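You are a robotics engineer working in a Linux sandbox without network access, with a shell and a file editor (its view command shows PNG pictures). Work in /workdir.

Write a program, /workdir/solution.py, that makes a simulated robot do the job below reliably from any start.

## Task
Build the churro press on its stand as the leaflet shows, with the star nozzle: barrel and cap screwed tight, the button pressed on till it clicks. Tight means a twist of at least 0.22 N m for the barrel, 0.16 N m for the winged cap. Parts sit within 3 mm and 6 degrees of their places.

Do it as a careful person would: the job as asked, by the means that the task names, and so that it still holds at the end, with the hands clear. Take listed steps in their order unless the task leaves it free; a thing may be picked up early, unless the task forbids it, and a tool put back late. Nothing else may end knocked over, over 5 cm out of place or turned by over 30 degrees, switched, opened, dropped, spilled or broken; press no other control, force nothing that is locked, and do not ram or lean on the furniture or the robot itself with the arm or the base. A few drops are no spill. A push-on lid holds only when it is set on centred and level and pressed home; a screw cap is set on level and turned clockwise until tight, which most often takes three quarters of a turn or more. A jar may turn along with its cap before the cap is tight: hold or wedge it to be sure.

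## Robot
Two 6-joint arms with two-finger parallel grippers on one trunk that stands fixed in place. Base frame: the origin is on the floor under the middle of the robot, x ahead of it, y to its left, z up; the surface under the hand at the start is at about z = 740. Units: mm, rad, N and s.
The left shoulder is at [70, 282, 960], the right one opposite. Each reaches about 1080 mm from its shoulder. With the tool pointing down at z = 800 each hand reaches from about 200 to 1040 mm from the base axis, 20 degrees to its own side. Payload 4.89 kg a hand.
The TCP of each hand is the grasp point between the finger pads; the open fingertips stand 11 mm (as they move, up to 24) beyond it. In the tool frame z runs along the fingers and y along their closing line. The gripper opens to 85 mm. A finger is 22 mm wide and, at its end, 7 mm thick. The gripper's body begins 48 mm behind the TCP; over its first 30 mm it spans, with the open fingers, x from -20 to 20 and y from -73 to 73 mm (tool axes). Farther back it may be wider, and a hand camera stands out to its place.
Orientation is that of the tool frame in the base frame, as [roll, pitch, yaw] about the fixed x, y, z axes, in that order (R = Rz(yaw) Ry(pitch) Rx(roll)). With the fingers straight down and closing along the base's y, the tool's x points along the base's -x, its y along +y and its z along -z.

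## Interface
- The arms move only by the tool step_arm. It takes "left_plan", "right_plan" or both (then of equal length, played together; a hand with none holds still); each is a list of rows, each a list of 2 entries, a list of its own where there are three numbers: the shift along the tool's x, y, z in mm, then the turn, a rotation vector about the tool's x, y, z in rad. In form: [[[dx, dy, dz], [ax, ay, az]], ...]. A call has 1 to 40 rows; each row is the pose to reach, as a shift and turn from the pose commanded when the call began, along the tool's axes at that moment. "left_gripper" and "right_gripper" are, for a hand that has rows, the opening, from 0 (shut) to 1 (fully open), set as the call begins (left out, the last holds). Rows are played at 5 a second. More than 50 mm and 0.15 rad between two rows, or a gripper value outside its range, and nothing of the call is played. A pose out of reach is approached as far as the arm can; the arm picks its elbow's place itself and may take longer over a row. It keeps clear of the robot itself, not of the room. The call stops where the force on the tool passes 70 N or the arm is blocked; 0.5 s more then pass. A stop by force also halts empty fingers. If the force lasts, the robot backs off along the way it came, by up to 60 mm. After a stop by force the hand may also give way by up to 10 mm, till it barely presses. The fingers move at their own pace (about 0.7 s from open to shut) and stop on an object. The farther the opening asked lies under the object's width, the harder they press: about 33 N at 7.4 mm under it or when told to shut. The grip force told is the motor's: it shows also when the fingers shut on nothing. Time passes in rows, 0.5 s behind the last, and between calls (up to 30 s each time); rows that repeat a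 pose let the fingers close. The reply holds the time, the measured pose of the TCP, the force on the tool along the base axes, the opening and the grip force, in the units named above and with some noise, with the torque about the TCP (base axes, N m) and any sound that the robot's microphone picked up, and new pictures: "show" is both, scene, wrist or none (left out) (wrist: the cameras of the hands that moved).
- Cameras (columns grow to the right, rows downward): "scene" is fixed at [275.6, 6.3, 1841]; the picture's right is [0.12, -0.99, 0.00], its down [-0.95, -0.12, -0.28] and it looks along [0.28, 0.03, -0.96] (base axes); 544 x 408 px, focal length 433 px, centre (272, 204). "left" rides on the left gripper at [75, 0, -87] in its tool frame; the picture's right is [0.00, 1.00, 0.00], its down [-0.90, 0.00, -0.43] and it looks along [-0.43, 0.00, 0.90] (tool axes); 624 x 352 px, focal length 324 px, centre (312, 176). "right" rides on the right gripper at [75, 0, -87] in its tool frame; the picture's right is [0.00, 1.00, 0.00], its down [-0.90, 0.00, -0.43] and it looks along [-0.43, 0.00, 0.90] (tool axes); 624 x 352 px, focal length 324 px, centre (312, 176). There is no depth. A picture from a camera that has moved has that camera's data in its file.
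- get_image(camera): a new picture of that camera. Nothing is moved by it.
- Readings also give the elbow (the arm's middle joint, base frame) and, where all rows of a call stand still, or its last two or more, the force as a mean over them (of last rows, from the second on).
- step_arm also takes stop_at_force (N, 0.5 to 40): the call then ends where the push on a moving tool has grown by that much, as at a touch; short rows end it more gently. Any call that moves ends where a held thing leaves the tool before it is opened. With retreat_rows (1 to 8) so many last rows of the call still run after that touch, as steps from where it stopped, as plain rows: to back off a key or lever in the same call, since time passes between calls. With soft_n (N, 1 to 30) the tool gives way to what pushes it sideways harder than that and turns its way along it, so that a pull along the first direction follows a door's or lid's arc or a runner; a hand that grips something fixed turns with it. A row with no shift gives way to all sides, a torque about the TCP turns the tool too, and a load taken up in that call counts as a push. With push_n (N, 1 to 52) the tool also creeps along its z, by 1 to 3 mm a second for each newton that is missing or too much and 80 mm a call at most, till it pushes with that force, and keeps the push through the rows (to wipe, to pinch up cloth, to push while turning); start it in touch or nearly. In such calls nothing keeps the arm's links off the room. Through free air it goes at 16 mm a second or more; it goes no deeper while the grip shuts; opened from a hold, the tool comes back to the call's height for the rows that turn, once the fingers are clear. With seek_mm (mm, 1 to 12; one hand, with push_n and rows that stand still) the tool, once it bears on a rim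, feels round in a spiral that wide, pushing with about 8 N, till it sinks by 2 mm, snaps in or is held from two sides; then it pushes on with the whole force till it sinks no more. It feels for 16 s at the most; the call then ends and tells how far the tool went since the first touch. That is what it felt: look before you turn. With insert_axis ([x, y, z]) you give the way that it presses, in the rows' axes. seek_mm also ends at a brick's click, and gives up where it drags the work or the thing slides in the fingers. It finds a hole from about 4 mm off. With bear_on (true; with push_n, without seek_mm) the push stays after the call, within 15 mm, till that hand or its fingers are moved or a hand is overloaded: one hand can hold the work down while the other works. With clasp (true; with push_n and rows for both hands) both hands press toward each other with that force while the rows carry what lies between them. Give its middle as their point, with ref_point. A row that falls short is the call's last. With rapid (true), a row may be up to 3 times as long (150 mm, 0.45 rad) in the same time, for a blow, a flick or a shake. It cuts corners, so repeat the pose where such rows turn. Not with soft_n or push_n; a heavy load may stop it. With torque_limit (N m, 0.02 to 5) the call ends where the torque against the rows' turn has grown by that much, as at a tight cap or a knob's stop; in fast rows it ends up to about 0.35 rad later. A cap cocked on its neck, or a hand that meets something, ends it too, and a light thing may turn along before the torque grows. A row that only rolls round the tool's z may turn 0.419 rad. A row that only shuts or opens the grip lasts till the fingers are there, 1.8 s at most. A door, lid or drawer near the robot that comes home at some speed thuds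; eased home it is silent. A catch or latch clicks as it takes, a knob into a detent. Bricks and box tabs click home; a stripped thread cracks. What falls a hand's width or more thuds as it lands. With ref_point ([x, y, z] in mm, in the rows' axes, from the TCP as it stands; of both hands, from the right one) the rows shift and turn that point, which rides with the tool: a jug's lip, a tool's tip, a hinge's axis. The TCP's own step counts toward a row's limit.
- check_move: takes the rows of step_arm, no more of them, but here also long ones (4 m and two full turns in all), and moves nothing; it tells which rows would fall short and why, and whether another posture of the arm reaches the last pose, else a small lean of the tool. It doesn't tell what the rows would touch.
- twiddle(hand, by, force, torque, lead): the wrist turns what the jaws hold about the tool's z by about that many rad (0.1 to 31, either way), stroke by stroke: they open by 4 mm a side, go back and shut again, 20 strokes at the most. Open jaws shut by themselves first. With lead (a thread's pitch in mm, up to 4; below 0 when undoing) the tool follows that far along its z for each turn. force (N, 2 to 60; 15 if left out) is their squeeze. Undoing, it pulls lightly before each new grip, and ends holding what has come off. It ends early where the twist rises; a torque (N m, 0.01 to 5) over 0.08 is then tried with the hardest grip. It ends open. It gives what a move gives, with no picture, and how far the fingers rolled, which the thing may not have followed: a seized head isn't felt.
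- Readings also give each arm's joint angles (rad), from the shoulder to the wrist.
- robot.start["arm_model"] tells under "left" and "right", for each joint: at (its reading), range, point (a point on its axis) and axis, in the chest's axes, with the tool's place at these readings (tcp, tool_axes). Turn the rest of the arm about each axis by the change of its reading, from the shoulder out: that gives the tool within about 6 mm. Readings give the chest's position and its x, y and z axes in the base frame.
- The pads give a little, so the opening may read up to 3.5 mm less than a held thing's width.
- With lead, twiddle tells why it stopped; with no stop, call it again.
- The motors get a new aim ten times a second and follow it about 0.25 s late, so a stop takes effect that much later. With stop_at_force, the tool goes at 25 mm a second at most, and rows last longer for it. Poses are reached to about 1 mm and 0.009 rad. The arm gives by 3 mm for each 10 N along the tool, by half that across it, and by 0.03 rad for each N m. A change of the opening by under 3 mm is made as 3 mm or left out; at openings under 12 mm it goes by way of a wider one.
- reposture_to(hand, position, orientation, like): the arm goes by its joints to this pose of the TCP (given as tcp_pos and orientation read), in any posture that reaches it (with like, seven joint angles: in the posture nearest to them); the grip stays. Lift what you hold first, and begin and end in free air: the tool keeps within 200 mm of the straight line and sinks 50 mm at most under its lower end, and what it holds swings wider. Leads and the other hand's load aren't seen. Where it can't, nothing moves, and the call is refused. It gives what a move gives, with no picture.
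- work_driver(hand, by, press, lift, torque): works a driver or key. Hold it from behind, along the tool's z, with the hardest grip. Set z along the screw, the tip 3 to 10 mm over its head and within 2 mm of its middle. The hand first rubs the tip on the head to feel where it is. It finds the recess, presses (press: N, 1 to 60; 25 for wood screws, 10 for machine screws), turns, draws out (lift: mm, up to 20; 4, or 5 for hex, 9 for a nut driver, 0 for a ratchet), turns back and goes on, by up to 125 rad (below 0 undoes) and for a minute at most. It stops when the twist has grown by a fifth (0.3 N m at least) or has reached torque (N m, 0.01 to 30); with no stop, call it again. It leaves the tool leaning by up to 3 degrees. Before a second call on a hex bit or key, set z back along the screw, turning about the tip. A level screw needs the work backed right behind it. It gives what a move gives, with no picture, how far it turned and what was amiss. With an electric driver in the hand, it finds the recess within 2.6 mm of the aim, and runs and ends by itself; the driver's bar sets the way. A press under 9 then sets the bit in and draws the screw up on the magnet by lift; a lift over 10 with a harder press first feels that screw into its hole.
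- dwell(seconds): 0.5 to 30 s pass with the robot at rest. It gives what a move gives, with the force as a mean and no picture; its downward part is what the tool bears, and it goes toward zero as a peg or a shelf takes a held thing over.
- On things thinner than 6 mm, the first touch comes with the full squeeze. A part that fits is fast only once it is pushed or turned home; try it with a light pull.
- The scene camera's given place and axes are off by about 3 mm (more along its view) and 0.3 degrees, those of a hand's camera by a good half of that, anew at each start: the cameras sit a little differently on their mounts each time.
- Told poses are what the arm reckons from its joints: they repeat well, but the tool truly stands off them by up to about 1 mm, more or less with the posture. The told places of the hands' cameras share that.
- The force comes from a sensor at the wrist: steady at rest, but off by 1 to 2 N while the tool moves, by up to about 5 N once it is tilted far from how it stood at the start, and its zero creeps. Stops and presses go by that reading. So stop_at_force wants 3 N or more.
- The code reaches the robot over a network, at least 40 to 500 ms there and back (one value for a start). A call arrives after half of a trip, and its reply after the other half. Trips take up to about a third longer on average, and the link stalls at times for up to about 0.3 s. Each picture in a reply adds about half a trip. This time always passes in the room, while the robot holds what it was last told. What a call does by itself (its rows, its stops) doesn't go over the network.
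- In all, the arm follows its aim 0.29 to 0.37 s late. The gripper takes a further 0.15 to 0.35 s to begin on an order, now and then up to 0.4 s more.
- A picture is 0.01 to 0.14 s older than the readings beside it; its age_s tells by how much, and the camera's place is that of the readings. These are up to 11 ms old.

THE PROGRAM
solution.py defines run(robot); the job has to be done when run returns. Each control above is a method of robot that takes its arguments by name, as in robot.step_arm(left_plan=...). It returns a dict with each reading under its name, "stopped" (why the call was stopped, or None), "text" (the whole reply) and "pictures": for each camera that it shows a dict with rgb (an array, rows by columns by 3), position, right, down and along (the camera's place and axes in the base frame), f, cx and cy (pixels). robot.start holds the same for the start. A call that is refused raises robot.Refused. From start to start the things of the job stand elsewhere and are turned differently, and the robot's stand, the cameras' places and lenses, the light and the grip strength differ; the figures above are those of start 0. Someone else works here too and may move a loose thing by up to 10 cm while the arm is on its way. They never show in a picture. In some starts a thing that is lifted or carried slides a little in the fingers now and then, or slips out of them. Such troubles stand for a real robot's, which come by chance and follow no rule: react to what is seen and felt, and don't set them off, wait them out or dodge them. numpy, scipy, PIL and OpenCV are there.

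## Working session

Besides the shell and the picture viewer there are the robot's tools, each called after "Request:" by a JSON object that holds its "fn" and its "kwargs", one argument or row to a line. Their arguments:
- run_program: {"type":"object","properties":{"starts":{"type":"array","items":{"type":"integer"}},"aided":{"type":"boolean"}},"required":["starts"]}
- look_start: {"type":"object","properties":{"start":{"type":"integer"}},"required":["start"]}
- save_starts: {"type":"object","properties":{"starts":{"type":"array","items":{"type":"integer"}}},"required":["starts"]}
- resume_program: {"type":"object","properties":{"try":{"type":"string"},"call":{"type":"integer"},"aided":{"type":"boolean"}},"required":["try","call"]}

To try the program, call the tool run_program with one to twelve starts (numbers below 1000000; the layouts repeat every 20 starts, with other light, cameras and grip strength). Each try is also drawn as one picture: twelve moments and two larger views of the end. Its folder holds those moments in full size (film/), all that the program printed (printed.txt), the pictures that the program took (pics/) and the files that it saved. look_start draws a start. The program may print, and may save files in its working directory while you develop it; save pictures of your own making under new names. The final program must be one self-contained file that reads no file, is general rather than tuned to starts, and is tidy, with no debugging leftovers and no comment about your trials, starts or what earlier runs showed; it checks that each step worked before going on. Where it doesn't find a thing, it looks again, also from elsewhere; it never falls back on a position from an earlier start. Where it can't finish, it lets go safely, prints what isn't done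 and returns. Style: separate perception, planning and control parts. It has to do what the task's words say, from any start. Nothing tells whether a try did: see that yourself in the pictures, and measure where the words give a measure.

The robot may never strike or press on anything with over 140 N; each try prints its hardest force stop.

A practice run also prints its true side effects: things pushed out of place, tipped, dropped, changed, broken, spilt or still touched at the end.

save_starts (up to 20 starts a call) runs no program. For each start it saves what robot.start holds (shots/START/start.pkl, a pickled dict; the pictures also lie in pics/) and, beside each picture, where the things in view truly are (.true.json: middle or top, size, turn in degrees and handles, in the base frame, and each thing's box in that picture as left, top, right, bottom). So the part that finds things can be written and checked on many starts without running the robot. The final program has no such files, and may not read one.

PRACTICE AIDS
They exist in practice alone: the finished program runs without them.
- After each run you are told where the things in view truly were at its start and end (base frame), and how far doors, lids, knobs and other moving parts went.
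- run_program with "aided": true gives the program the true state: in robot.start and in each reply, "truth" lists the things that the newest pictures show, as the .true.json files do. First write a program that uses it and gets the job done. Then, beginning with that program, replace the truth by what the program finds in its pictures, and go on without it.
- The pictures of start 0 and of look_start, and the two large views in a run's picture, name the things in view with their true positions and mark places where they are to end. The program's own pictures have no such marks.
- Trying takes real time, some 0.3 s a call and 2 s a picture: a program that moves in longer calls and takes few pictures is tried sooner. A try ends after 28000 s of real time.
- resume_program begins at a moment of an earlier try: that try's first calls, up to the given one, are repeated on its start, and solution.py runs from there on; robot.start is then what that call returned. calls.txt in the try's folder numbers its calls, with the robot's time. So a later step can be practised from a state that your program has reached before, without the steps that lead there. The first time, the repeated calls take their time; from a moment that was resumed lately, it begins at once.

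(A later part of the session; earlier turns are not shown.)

```bash
cd /workdir; cat tmp/mc3.txt | tail -20; wc -l src/*.py; cat mk.sh
```

```text
nozzle ring 180 t5.0/9 [('90(45/45) 0(45/45) F', 7), ('180(0/0) 90(45/45) 0(45/45) F', 3), ('90(45/45) 0(30/60) F', 2), ('90(30/60) 0(45/45) F', 1)] BAD 0 []
nozzle ring 90 t1.1/3 [('0(45/45) F', 9), ('0(30/60) F', 2), ('90(0/0) 0(30/60) F', 2), ('90(0/0) 0(45/45) F', 1)] BAD 0 []
star nozzle 0 t1.0/5 [('F', 11), ('0(0/0) F', 3)] BAD 0 []
star nozzle 90 t2.1/5 [('0(45/45) F', 10), ('0(47/45) F', 3), ('90(0/0) 0(45/45) F', 1)] BAD 0 []
seal 0 t0.4/2 [('F', 13), ('0(0/0) F', 1)] BAD 0 []
barrel 0 t0.6/3 [('F', 13), ('0(45/45) F', 1)] BAD 0 []
/workdir/src/p1_shapes.py:308: RuntimeWarning: invalid value encountered in sqrt
  return np.sqrt(57.15 ** 2 - (gap / 2 - 4.9) ** 2) - 32.5
barrel 90 t2.1/5 [('0(45/45) F', 7), ('0(46/45) F', 2), ('0(30/60) F', 1), ('90(11/11) 0(46/45) F', 1)] BAD 1 ['13:NONE']
barrel 180 t13.4/34 [('90(45/45) 0(45/45) F', 7), ('90(30/60) 0(45/45) F', 2), ('180(0/0) 90(30/60) 0(45/45) F', 1), ('180(0/0) 90(30/60) 0(30/60) F', 1)] BAD 0 []
plunger 0 t0.6/1 [('F', 14)] BAD 0 []
plunger 95 t2.1/4 [('0(50/45) F', 8), ('0(51/45) F', 3), ('0(36/60) F', 1), ('95(9/9) 0(50/45) F', 1)] BAD 0 []
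winged cap 0 t0.4/1 [('F', 11), ('0(0/0) F', 2), ('0(15/15) F', 1)] BAD 0 []
winged cap 180 t3.9/16 [('60(60/60) F', 5), ('60(60/66) F', 4), ('60(45/75) F', 2), ('180(0/0) 60(45/75) F', 2)] BAD 0 []
winged cap 90 t0.8/1 [('55(0/35) F', 14)] BAD 0 []
wooden handle 0 t0.4/1 [('F', 10), ('0(15/15) F', 2), ('0(0/0) F', 2)] BAD 0 []
wooden handle 90 t1.2/4 [('42(0/48) F', 11), ('42(15/50) F', 2), ('90(30/30) 42(0/48) F', 1)] BAD 0 []
button 0 t0.8/3 [('F', 10), ('0(15/15) F', 4)] BAD 0 []
button 180 t12.5/31 [('90(45/45) 0(45/45) F', 4), ('90(45/45) 0(30/60) F', 3), ('90(45/45) 0(31/60) F', 2), ('180(0/0) 90(45/46) 0(31/60) F', 1)] BAD 0 []
button 90 t2.8/9 [('0(45/45) F', 4), ('0(30/60) F', 3), ('0(31/60) F', 2), ('90(6/6) 0(31/60) F', 1)] BAD 0 []
  341 src/p1_shapes.py
  207 src/p2a_view.py
  175 src/p2b_find.py
  202 src/p2c_scene.py
   83 src/p3a_kin.py
  366 src/p3b_plan.py
  127 src/p4_control.py
  379 src/p5_job.py
 1880 total
#!/bin/bash
# mk.sh [final]: assemble solution.py
cd /workdir
if [ "$1" = final ]; then cat src/p*.py > solution.py; else cat src/p*.py dev/log.py $1 > solution.py; fi
python3 -c "import ast;ast.parse(open('solution.py').read())" && wc -l solution.py
```

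```bash
cd /workdir; cat src/p1_shapes.py src/p2a_view.py
```

```text
"""Build the churro press on its stand, in the order of the leaflet.

Units are mm, rad, N and N m. A pose is a 4 x 4 matrix. The frame of a part has its origin in
the middle of the part's underside and its z pointing up, as the part sits in the finished press.

The file has five sections: shapes, perception, planning, control and the job itself.
"""
from contextlib import suppress
from dataclasses import dataclass
from functools import lru_cache
from itertools import islice, product

import cv2
import numpy as np
from scipy import ndimage
from scipy.spatial.transform import Rotation

# ======================================================================================
# Shapes: poses, solids, and the models of the parts and of the hand
# ======================================================================================

X, Y, Z = np.eye(3)
DEG = np.pi / 180
TABLE_GUESS = 740.0


def unit(v):
    return v / np.sqrt((v * v).sum(-1, keepdims=True) + 1e-18)


def wrap(angle, period=2 * np.pi):
    return (angle + period / 2) % period - period / 2


def turn(rotvec):
    """The pose that turns about the origin by a rotation vector."""
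    pose = np.eye(4)
    pose[:3, :3] = cv2.Rodrigues(np.asarray(rotvec, float))[0]
    return pose


def shift(vector):
    pose = np.eye(4)
    pose[:3, 3] = vector
    return pose


def frame(origin, y_axis, z_axis):
    return np.vstack([np.column_stack([np.cross(y_axis, z_axis), y_axis, z_axis, origin]), [0, 0, 0, 1]])


def inverse(pose):
    back = np.eye(4)
    back[:3, :3] = pose[:3, :3].T
    back[:3, 3] = -pose[:3, 3] @ pose[:3, :3]
    return back


def place(pose, points):
    return np.asarray(points, float) @ pose[:3, :3].T + pose[:3, 3]


def rotvec_of(pose):
    return Rotation.from_matrix(pose[:3, :3]).as_rotvec()


def yaw_of(pose):
    return np.arctan2(pose[1, 0], pose[0, 0])


def tilt_of(pose):
    return np.arccos(np.clip(pose[2, 2], -1, 1))


def upright(position, yaw=0.0):
    return shift(position) @ turn(Z * yaw)


def raised(pose, height):
    return shift(Z * height) @ pose


def nudged(pose, step, pivot):
    """The pose shifted by step[:3] and turned by step[3:] about the pivot."""
    return shift(pivot + step[:3]) @ turn(step[3:]) @ shift(-pivot) @ pose


def line_samples(a, b, spacing):
    """Points along a line that keep off its ends, with the line's direction at each."""
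    count = max(1, int(np.linalg.norm(b - a) / spacing))
    points = a + np.outer((np.arange(count) + 0.5) / count, b - a)
    return points, np.tile(unit(b - a), (count, 1))


def side_and_ends(side, z, low, high):
    """Signed distance from a drawn-out outline, given the distance from that outline."""
    ends = np.maximum(low - z, z - high)
    return np.where((side > 0) & (ends > 0), np.hypot(side, ends), np.maximum(side, ends))


def nonzero(values):
    return np.where(np.abs(values) < 1e-9, 1e-9, values)


class Round:
    """A cylinder along z or, with another top radius, a cut cone."""

    def __init__(self, radius, low, high, colour=None, top_radius=None):
        self.radii = (radius, radius if top_radius is None else top_radius)
        self.slope = (self.radii[1] - radius) / (high - low)
        self.low, self.high, self.colour = low, high, colour
        self.corners = np.vstack([self.rim(end, 24)[0] for end in (0, 1)])

    def rim(self, end, count):
        a = np.arange(count) * 2 * np.pi / count
        r, z = self.radii[end], (self.low, self.high)[end]
        return (np.column_stack([r * np.cos(a), r * np.sin(a), np.full(count, z)]),
                np.column_stack([-np.sin(a), np.cos(a), np.zeros(count)]))

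    def distance(self, p):
        side = np.hypot(p[..., 0], p[..., 1]) - np.interp(p[..., 2], (self.low, self.high), self.radii)
        return side_and_ends(side, p[..., 2], self.low, self.high)

    def side_crossings(self, p, way):
        """How far along each ray it meets the side, were that endless."""
        radius, growth = self.radii[0] + self.slope * (p[:, 2] - self.low), self.slope * way[:, 2]
        a = nonzero(way[:, 0] ** 2 + way[:, 1] ** 2 - growth ** 2)
        b = (p[:, :2] * way[:, :2]).sum(1) - radius * growth
        root = np.sqrt(np.maximum(b ** 2 - a * (p[:, 0] ** 2 + p[:, 1] ** 2 - radius ** 2), 0))
        return np.column_stack([(-b - root) / a, (-b + root) / a])

    def edges(self, spacing):
        return [self.rim(end, max(16, int(2 * np.pi * self.radii[end] / spacing))) for end in (0, 1)]

    def outline(self, eye, spacing):
        """The two lines along which the side turns away from an eye."""
        reach, radius = np.hypot(eye[0], eye[1]), self.radii[0] + self.slope * (eye[2] - self.low)
        if reach < abs(radius) + 1:
            return []
        angles = np.arctan2(eye[1], eye[0]) + np.array([-1, 1]) * np.arccos(radius / reach)
        ways = np.column_stack([np.cos(angles), np.sin(angles), [0, 0]])
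        return [line_samples(self.radii[0] * w + self.low * Z, self.radii[1] * w + self.high * Z, spacing) for w in ways]


class Prism:
    """A convex, anticlockwise polygon drawn out along z."""

    def __init__(self, outline, low, high, colour=None):
        self.base = np.column_stack([outline, np.zeros(len(outline))])
        self.low, self.high, self.colour = low, high, colour
        self.normals = unit(np.cross(np.roll(self.base, -1, 0) - self.base, Z))
        self.offsets = (self.normals * self.base).sum(1)
        self.corners = np.vstack([self.base + low * Z, self.base + high * Z])

    def distance(self, p):
        return side_and_ends((p @ self.normals.T - self.offsets).max(-1), p[..., 2], self.low, self.high)

    def side_crossings(self, p, way):
        """How far along each ray it enters and leaves the sides, were they endless."""
        closing = nonzero(way @ self.normals.T)
        steps = (self.offsets - p @ self.normals.T) / closing
        return np.column_stack([np.where(closing < 0, steps, -1e6).max(1), np.where(closing > 0, steps, 1e6).min(1)])

    def edges(self, spacing):
        low, high = np.split(self.corners, 2)
        pairs = [*zip(low, np.roll(low, 1, 0)), *zip(high, np.roll(high, 1, 0)), *zip(low, high)]
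        return [line_samples(a, b, spacing) for a, b in pairs]

    def outline(self, eye, spacing):
        return []


def polygon(sides, across_flats, low, high, colour=None, phase=0.0):
    """A regular prism, one flat of which faces along x."""
    a = phase + (np.arange(sides) + 0.5) * 2 * np.pi / sides
    radius = across_flats / 2 / np.cos(np.pi / sides)
    return Prism(radius * np.column_stack([np.cos(a), np.sin(a)]), low, high, colour)


def block(length, width, low, high, colour=None, middle=(0, 0)):
    signs = np.array([[1, 1], [-1, 1], [-1, -1], [1, -1]])
    return Prism(signs * [length / 2, width / 2] + middle, low, high, colour)


class Part:
    """A rigid thing: solids less holes. It is looked for by the colour of its first solid.

    `period` is the turn about z after which it looks the same (0 for a round thing). `tips` are
    the turns, besides none, after which it can rest on a level surface.
    """

    def __init__(self, name, solids, holes=(), period=0.0, tips=(), spacing=3.0):
        self.name, self.solids, self.holes = name, solids, holes
        self.period, self.spacing = period, spacing
        self.corners = np.vstack([s.corners for s in solids])
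        self.key_corners = np.vstack([s.corners for s in solids if s.colour == solids[0].colour])
        self.middle = (self.corners.min(0) + self.corners.max(0)) / 2
        self.radius = np.linalg.norm(self.corners - self.middle, axis=1).max()
        self.height = self.corners[:, 2].max()
        self.levels = np.unique([(s.low, s.high) for s in (*solids, *holes)])
        self.rests = [turn(t) for t in (np.zeros(3), *tips)]
        self.edge_points, self.edge_directions = self.on_surface(lambda s: s.edges(spacing))
        self.skin, self.skin_colours = self.skin_samples()

    def resting(self, pose, level=0.0):
        """The pose, raised or lowered until the part's lowest point lies at the level."""
        return raised(pose, level - place(pose, self.corners)[:, 2].min())

    def distance(self, p):
        """Signed distance of points in the part's frame from its surface."""
        d = np.min([s.distance(p) for s in self.solids], 0)
        for hole in self.holes:
            d = np.maximum(d, -hole.distance(p))
        return d

    def on_surface(self, samples_of):
        """Samples of every solid and hole, without those that are buried or cut away."""
        points, directions = [np.empty((0, 3))], [np.empty((0, 3))]
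        for shape in (*self.solids, *self.holes):
            rivals = self.holes if shape in self.holes else (*self.solids, *self.holes)
            for p, d in samples_of(shape):
                probe = np.column_stack([p[:, :2], np.clip(p[:, 2], shape.low + 0.05, shape.high - 0.05)])
                keep = np.ones(len(p), bool)
                for rival in rivals:
                    keep &= rival.distance(probe) > -0.01 if rival is not shape else True
                points.append(p[keep])
                directions.append(d[keep])
        points, directions = np.vstack(points), np.vstack(directions)
        once = np.unique(points.round(2), axis=0, return_index=True)[1]
        return points[once], directions[once]

    def skin_samples(self, per_solid=120):
        """Points strewn over the outer surface, with the colour at each."""
        random = np.random.default_rng(0)
        points, colours = [], []
        for solid in self.solids:
            p = random.uniform(solid.corners.min(0) - 1, solid.corners.max(0) + 1, (60000, 3))
            depth = solid.distance(p)
            p = p[(depth > 0) & (depth < 0.3) & (self.distance(p) > 0)]
            for hole in self.holes:
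                p = p[hole.distance(p) > 1]
            points.append(p[:per_solid])
            colours += [solid.colour] * len(points[-1])
        return np.vstack(points), np.array(colours)

    def edges_from(self, eye):
        """Points and directions of all edges and outlines, hidden or not, for an eye."""
        points, directions = self.on_surface(lambda s: s.outline(eye, self.spacing))
        return np.vstack([self.edge_points, points]), np.vstack([self.edge_directions, directions])

    def hides(self, points, eye):
        """Whether the part lies between each point and the eye, all in the part's frame."""
        way, length = unit(eye - points), np.linalg.norm(eye - points, axis=1)[:, None]
        steps = [s.side_crossings(points, way) for s in (*self.solids, *self.holes)]
        steps.append((self.levels - points[:, 2:]) / nonzero(way[:, 2:]))
        steps = np.sort(np.clip(np.hstack(steps), 0, length), 1)
        halfway = (steps[:, 1:] + steps[:, :-1]) / 2
        depth = self.distance(points[:, None] + way[:, None] * halfway[..., None])
        return (depth < -0.05).any(1)


ON_SIDE, OVER = Y * np.pi / 2, Y * np.pi


def nozzle(name, colour, holes, period):
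    return Part(name, [Round(23, 0, 10, colour)], holes, period, tips=[ON_SIDE], spacing=2.5)


STAND = Part("stand", [Round(70, 13, 16, "black", 66), Round(70, 0, 13, "black"), polygon(6, 70.3, 16, 26, "black")],
             [polygon(6, 57, 16, 24.5), polygon(6, 60, 24.5, 26)], period=60 * DEG, spacing=4.0)
RING = Part("nozzle ring", [polygon(6, 56, 0, 28, "red")], [Round(24, 4, 28), Round(15, 0, 4)],
            period=60 * DEG, tips=[OVER, ON_SIDE])
STAR = nozzle("star nozzle", "yellow", [polygon(3, 9.8, 0, 10, phase=a) for a in (0, np.pi)], 60 * DEG)
SEAL = Part("seal", [Round(23, 0, 5, "white")], [Round(17.5, 0, 5)])
BARREL = Part("barrel", [Round(23.5, 101.5, 107.5, "red"), Round(23.5, 0, 101.5, "steel"), Round(23.5, 107.5, 129, "steel")],
              [Round(20.7, 0, 129)], tips=[ON_SIDE, OVER], spacing=4.0)
PLUNGER = Part("plunger", [Round(19.8, 0, 15, "black"), Round(6, 15, 168, "mirror"), Round(4, 168, 191.7, "mirror"),
                           Round(4, 191.7, 193.2, "mirror", 2.8)], tips=[Y * 95 * DEG])
CAP = Part("winged cap", [Round(27.5, 0, 17.7, "red"), block(115.6, 15.6, 10.3, 16.1, "red")],
           [Round(6.5, 13.5, 17.7), Round(24, 0, 13.5)], period=np.pi, tips=[OVER, X * np.pi / 2])
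HANDLE = Part("wooden handle", [block(103.3, 23.6, 0, 15.8, "wood")], [Round(4.7, 0, 15.8)],
              period=np.pi, tips=[X * np.pi / 2])
BUTTON = Part("button", [Round(11.8, 0, 12.3, "black"), Round(11.8, 12.3, 16, "black", 8)], [Round(4.6, 0, 10)],
              tips=[OVER, ON_SIDE], spacing=1.5)
SEAL_REST = Part("seal rest", [block(68, 12, 0, 12, "wood")], period=np.pi)
ROUND_NOZZLE = nozzle("round nozzle", "green", [Round(6, 0, 10)], 0.0)
SQUARE_NOZZLE = nozzle("square nozzle", "blue", [polygon(4, 11, 0, 10)], 90 * DEG)

# The leaflet is a board that leans back; its origin is the dark disc of its view from above.
LEAFLET = Part("leaflet", [Round(34, 0, 0.1, "black"), block(420, 300, -2, 0, "white", middle=(-126, 103))],
               period=2 * np.pi, spacing=8.0)
LEAFLET.rests = [turn(X * 60 * DEG)]

PRESS = (STAND, RING, STAR, SEAL, BARREL, PLUNGER, CAP, HANDLE, BUTTON)
BYSTANDERS = (SEAL_REST, ROUND_NOZZLE, SQUARE_NOZZLE)
# Height of each part's underside over the table in the finished press.
SEAT = {STAND: 0, RING: 16, STAR: 20, SEAL: 30, BARREL: 35, PLUNGER: 35, CAP: 153, HANDLE: 203, BUTTON: 219}
# The part whose axis each one is centred on as it goes in.
GOES_ON = {RING: STAND, STAR: RING, SEAL: RING, BARREL: RING, PLUNGER: BARREL, CAP: BARREL, HANDLE: PLUNGER, BUTTON: PLUNGER}
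KEYED = (RING, CAP, HANDLE)  # the parts whose turn about that axis matters

FULL_GAP = 85.0
PALM = 48.0  # the gripper's body begins this far behind the TCP


def fingertip(gap):
    """How far the fingertips, which move on an arc, stand beyond the TCP."""
    return np.sqrt(57.15 ** 2 - (gap / 2 - 4.9) ** 2) - 32.5


def finger_pieces(gap):
    """Convex pieces of the fingers and their links, each as 8 corners in the tool frame."""
    tip, face = fingertip(gap), gap / 2
    sections = [  # half width along x, then the (y, z) corners
        (11, [(face, tip), (face + 7.5, tip), (face + 7.5, tip - 38), (face, tip - 38)]),
        (11, [(face + 7, tip - 6), (face + 14, tip - 6), (face + 14, tip - 42), (face + 7, tip - 42)]),
        (15, [(face + 1, tip - 38), (face + 32, tip - 42), (face + 32, tip - 56), (face + 1, tip - 52)]),
        (20, [(face + 1, tip - 42), (face + 14, tip - 46), (24, -84), (4, -70)]),
        (9, [(face + 18, tip - 44), (face + 32, tip - 44), (68, tip - 100), (40, tip - 100)])]
    return [np.array([(x, side * y, z) for x in (-half, half) for y, z in corners])
            for side in (-1, 1) for half, corners in sections]


def body_pieces():
    """The gripper's body and the camera, in the same form as the finger pieces."""
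    sections = [((-20, 20), [(-24, -PALM), (24, -PALM), (43, -100), (-43, -100)]),
                ((62, 99), [(-19, -80), (19, -80), (19, -116), (-19, -116)])]
    return [np.array([(x, y, z) for x in xs for y, z in corners]) for xs, corners in sections]


class FingerEdges:
    """The sharp, straight edges of the open fingers, which their camera always sees."""
    middle, radius = np.zeros(3), 0.0
    LINES = [((11, 49.42, -25.2), (11, 49.42, 6.9)), ((11, 44.29, -25.2), (11, 44.29, 6.9)),
             ((11, 44.8, -26.19), (11, 48.9, -26.19)), ((11, 44.8, 7.86), (11, 48.9, 7.86)),
             ((-11, 42.81, -14.2), (-11, 42.81, 3.9))]

    def edges_from(self, eye):
        lines = [np.array(line) * [1, side, 1] for line in self.LINES for side in (-1, 1)]
        samples = [line_samples(a, b, np.linalg.norm(b - a) / 16.5) for a, b in lines]
        return tuple(np.vstack(column) for column in zip(*samples))


# ======================================================================================
# Perception: pictures, and the fit of a part's model to them
# ======================================================================================

PAINTS = {  # hue, how far it may be off (both in degrees), and the least saturation
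    "red": (-3, 16, 0.25), "wood": (26, 12, 0.25), "yellow": (48, 11, 0.4), "green": (125, 35, 0.2), "blue": (218, 22, 0.35)}


class Sight:
    """What a camera can see from one pose of its hand."""

    def __init__(self, picture, mount, tool=np.eye(4), gap=None):
        self.tool, self.pose = tool, tool @ mount
        self.eye, self.back = self.pose[:3, 3], inverse(self.pose)
        self.f, self.centre = picture["f"], np.array([picture["cx"], picture["cy"]]) - 0.5
        self.clear = np.zeros(np.shape(picture["rgb"])[:2], np.uint8)
        self.clear[2:-2, 2:-2] = 1
        for piece in [] if gap is None else finger_pieces(gap) + body_pieces()[:1]:
            self.blot(self.clear, place(tool, piece), 4)

    def project(self, points):
        q = place(self.back, points)
        return self.centre + self.f * q[..., :2] / np.maximum(q[..., 2:], 5)

    def hull(self, corners):
        return cv2.convexHull(np.clip(self.project(corners), -3000, 3000).astype(np.float32))

    def blot(self, mask, corners, margin):
        """Clear the mask where a convex body is, and a margin of pixels round it."""
        hull = np.round(self.hull(corners)).astype(np.int32)
        cv2.fillConvexPoly(mask, hull, 0)
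        cv2.polylines(mask, [hull], True, 0, 2 * margin)

    def on_level(self, pixel, z):
        """Where the ray through a pixel meets a level plane."""
        ray = self.pose[:3, :3] @ np.append((pixel - self.centre) / self.f, 1)
        return self.eye + ray * (z - self.eye[2]) / min(ray[2], -1e-3)

    def at(self, image, pixels):
        """An image's values at the nearest pixels, or at the nearest border."""
        column, row = np.clip(np.round(pixels), 0, np.array(self.clear.shape[::-1]) - 1).astype(int).T
        return image[row, column]

    def shows(self, points, things):
        """Whether each point is in the picture and hidden by neither the gripper nor a thing."""
        shown, eye = self.at(self.clear, self.project(points)) > 0, self.eye
        rays = unit(points - eye)
        for part, pose in things:
            middle = place(pose, part.middle) - eye
            near = shown & (middle @ middle - (rays @ middle) ** 2 < part.radius ** 2)
            if near.any():
                back = inverse(pose)
                shown[near] = ~part.hides(place(back, points[near]), place(back, eye))
        return shown

    def worth(self, part, pose, others):
        """How good a sight of a part this is: the steeper, and the more of each colour shows, the better."""
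        facing = ~part.hides(part.skin, place(inverse(pose), self.eye))
        shown, colours = self.shows(place(pose, part.skin[facing]), others), part.skin_colours[facing]
        shares = np.array([shown[colours == colour].mean() for colour in set(colours)])
        return np.log(shares + 0.02).sum() + 2 * unit(self.eye - place(pose, part.middle))[2]


class View(Sight):
    """One picture, with its colours given relative to the grey table."""

    def __init__(self, picture, *where):
        super().__init__(picture, *where)
        rgb = cv2.GaussianBlur(np.asarray(picture["rgb"], np.float32), (0, 0), 0.7)
        self.colour = rgb / self.table_colour(rgb)
        self.slopes = [cv2.Sobel(self.colour, -1, dx, 1 - dx, scale=1 / 8) for dx in (1, 0)]
        self.light = cv2.blur(self.colour.mean(2), (5, 5))
        self.masks = self.colour_masks()

    def table_colour(self, rgb):
        pixels = rgb[self.clear > 0][::7] + 1
        level = pixels.mean(1)
        bright = pixels[level > np.percentile(level, 40)]
        return np.median(bright / bright.mean(1, keepdims=True), 0) * np.percentile(level, 60)

    def colour_masks(self):
        hue, saturation, _ = cv2.split(cv2.cvtColor(self.colour + 0.01, cv2.COLOR_RGB2HSV))
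        masks = {name: (np.abs(wrap(hue - middle, 360)) < span) & (saturation > least)
                 for name, (middle, span, least) in PAINTS.items()}
        grey = self.colour.mean(2)
        coarse = np.where(self.clear > 0, grey, 1.0)[::6, ::6]
        around = cv2.medianBlur(np.clip(coarse * 80, 0, 255).astype(np.uint8), 13).astype(np.float32) / 80
        around = cv2.resize(around, grey.shape[::-1])
        masks["steel"] = saturation < 0.27
        masks["black"] = masks["steel"] & (grey < 0.56 * np.maximum(around, 0.9))
        masks["hollow"] = grey < 0.15
        masks["white"] = masks["steel"] & (grey > 1.17 * np.minimum(around, 1.0))
        masks["bright"] = masks["steel"] & (grey > 1.17 * around)
        masks["mirror"] = np.ones_like(masks["steel"])
        masks["plain"] = (saturation < 0.16) & (grey > 0.55)
        return masks

    def edge_profiles(self, pixels, normals, span):
        """Offset and contrast of the edge, if any, at each whole step along each normal."""
        steps = np.arange(-span - 1, span + 2)
        grid = (pixels[:, None] + normals[:, None] * steps[:, None]).astype(np.float32)
        gx, gy = (cv2.remap(g, grid[..., 0], grid[..., 1], cv2.INTER_CUBIC) for g in self.slopes)
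        nx, ny = normals.T[:, :, None, None].astype(np.float32)
        across, along = (np.sqrt((g * g).sum(2)) for g in (gx * nx + gy * ny, gx * ny - gy * nx))
        before, here, after = across[:, :-2], across[:, 1:-1], across[:, 2:]
        peak = (here >= before) & (here > after)
        offsets = steps[1:-1] + peak * 0.5 * (after - before) / np.maximum(2 * here - before - after, 1e-6)
        light = cv2.remap(self.light, grid[:, 1:-1, 0], grid[:, 1:-1, 1], cv2.INTER_LINEAR)
        return offsets, peak * np.maximum(here - 1.5 * along[:, 1:-1] - 0.008, 0) / (light + 0.2)


class Trace:
    """The edges of a part that one view should show."""
    FAIR_CONTRAST = 0.04

    def __init__(self, part, pose, view, others):
        points, directions = part.edges_from(place(inverse(pose), view.eye))
        shown = view.shows(place(pose, points), [(part, pose), *others])
        self.view, self.points, self.directions = view, points[shown], directions[shown]

    def profiles(self, pose, span):
        """Each sample's place, the pixels that it moves by per mm, and the edges across it."""
        view, points = self.view, place(pose, self.points)
        pixels = view.project(points)
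        tangents = view.project(points + 0.1 * self.directions @ pose[:3, :3].T) - pixels
        normals = unit(tangents) @ np.array([[0, 1], [-1, 0]])
        q = place(view.back, points)
        slopes = np.column_stack([normals, -(normals * q[:, :2]).sum(1) / q[:, 2]]) * view.f / q[:, 2:]
        return points, slopes @ view.pose[:3, :3].T, *view.edge_profiles(pixels, normals, span)

    def match(self, pose, reach):
        """As profiles, but with the offset and the weight of each sample's likeliest edge."""
        points, slopes, offsets, contrast = self.profiles(pose, int(reach + 1.9))
        best = np.arange(len(points)), np.argmax(np.sqrt(contrast) * np.exp(-(offsets / reach) ** 2), 1)
        offsets, contrast = offsets[best], contrast[best]
        return points, slopes, offsets, contrast / (contrast + self.FAIR_CONTRAST) / (1 + (offsets / (0.6 * reach)) ** 2) ** 2


def traces_of(part, pose, views, others):
    return [t for t in (Trace(part, pose, view, others) for view in views) if len(t.points) > 5]


def vote(part, pose, views, others, freedoms, span=14):
    """The pose, moved by that mix of the freedoms (rows of six) which lays most edges on edges.

    A freedom's length is the most that may be taken of it.
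    """
    pivot, rows, votes = place(pose, part.middle), [], []
    for trace in traces_of(part, pose, views, others):
        points, slopes, _, contrast = trace.profiles(pose, span)
        rows.append(motion_rows(points, slopes, pivot) @ np.transpose(freedoms))
        votes.append(ndimage.convolve1d(contrast / (contrast + Trace.FAIR_CONTRAST), [0.6, 1, 0.6], mode="constant"))
    if not rows:
        return pose
    skip = sum(map(len, rows)) // 250 + 1
    rows, votes = np.vstack(rows)[::skip], np.pad(np.vstack(votes)[::skip], ((0, 0), (1, 1)))
    pixels = np.maximum(np.percentile(np.abs(rows), 90, axis=0), 1e-3)
    grids = [np.linspace(-1, 1, 2 * int(min(p, span - 3) / 1.3) + 1) * min(1, (span - 3) / p) * (p > 1.3) for p in pixels]
    mixes = np.stack(np.meshgrid(*grids), -1).reshape(-1, len(grids))
    columns = np.clip(np.rint(mixes @ rows.T).astype(int) + span + 1, 0, 2 * span + 2)
    tally = votes[np.arange(len(rows)), columns].sum(1) * (1 - 0.03 * (mixes ** 2).sum(1))
    return nudged(pose, mixes[np.argmax(tally)] @ np.array(freedoms), pivot)


def motion_rows(points, slopes, pivot):
    return np.hstack([slopes, np.cross(points - pivot, slopes)])


def fit(part, pose, views, slack, others=(), reaches=(2.5, 2, 1.5, 1, 1, 1), axes=np.eye(3)):
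    """The pose near the given one at which the part's edges best lie on those in the views.

    `slack` is how far the pose may be off, as three shifts and three turns along the `axes`.
    `reaches` are the distances, in pixels, over which edges are matched round by round.
    """
    prior = np.kron(np.eye(2), axes.T) / np.array(slack)[:, None]
    moved, traces = np.zeros(6), []
    for count, reach in enumerate(reaches):
        if count % 2 == 0:
            traces = traces_of(part, pose, views, others)
        pivot = place(pose, part.middle)
        matrix, vector = prior.T @ prior, -prior.T @ prior @ moved
        for trace in traces:
            points, slopes, offsets, weight = trace.match(pose, reach)
            rows = motion_rows(points, slopes, pivot)
            matrix += rows.T @ (rows * weight[:, None]) / reach
            vector += rows.T @ (offsets * weight) / reach
        step = np.linalg.solve(matrix, vector)
        moved += step
        pose = nudged(pose, step[:6], pivot)
    return pose


def told_mount(picture, tool):
    """The camera's pose in the tool frame, as the robot tells it."""
    down, along = unit(np.array(picture["down"])), unit(np.array(picture["along"]))
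    return inverse(tool) @ frame(picture["position"], unit(down - along * (down @ along)), along)


def true_mount(pictures, mount):
    """The camera's pose in the tool frame as the open fingers show it, and how well they match."""
    fingers, pose, views = FingerEdges(), np.eye(4), [View(picture, mount) for picture in pictures]
    for _ in range(2):
        pose = vote(fingers, pose, views, (), np.diag([4, 4, 8, 0, 0, 0])[:3], span=24)
    pose = fit(fingers, pose, views, (3, 3, 3, 0.003, 0.003, 0.003), reaches=(3, 2, 2, 1.5, 1, 1, 1, 1))
    return inverse(pose) @ mount, np.mean([t.match(pose, 1)[3].mean() for t in traces_of(fingers, pose, views, ())] or [0])
```

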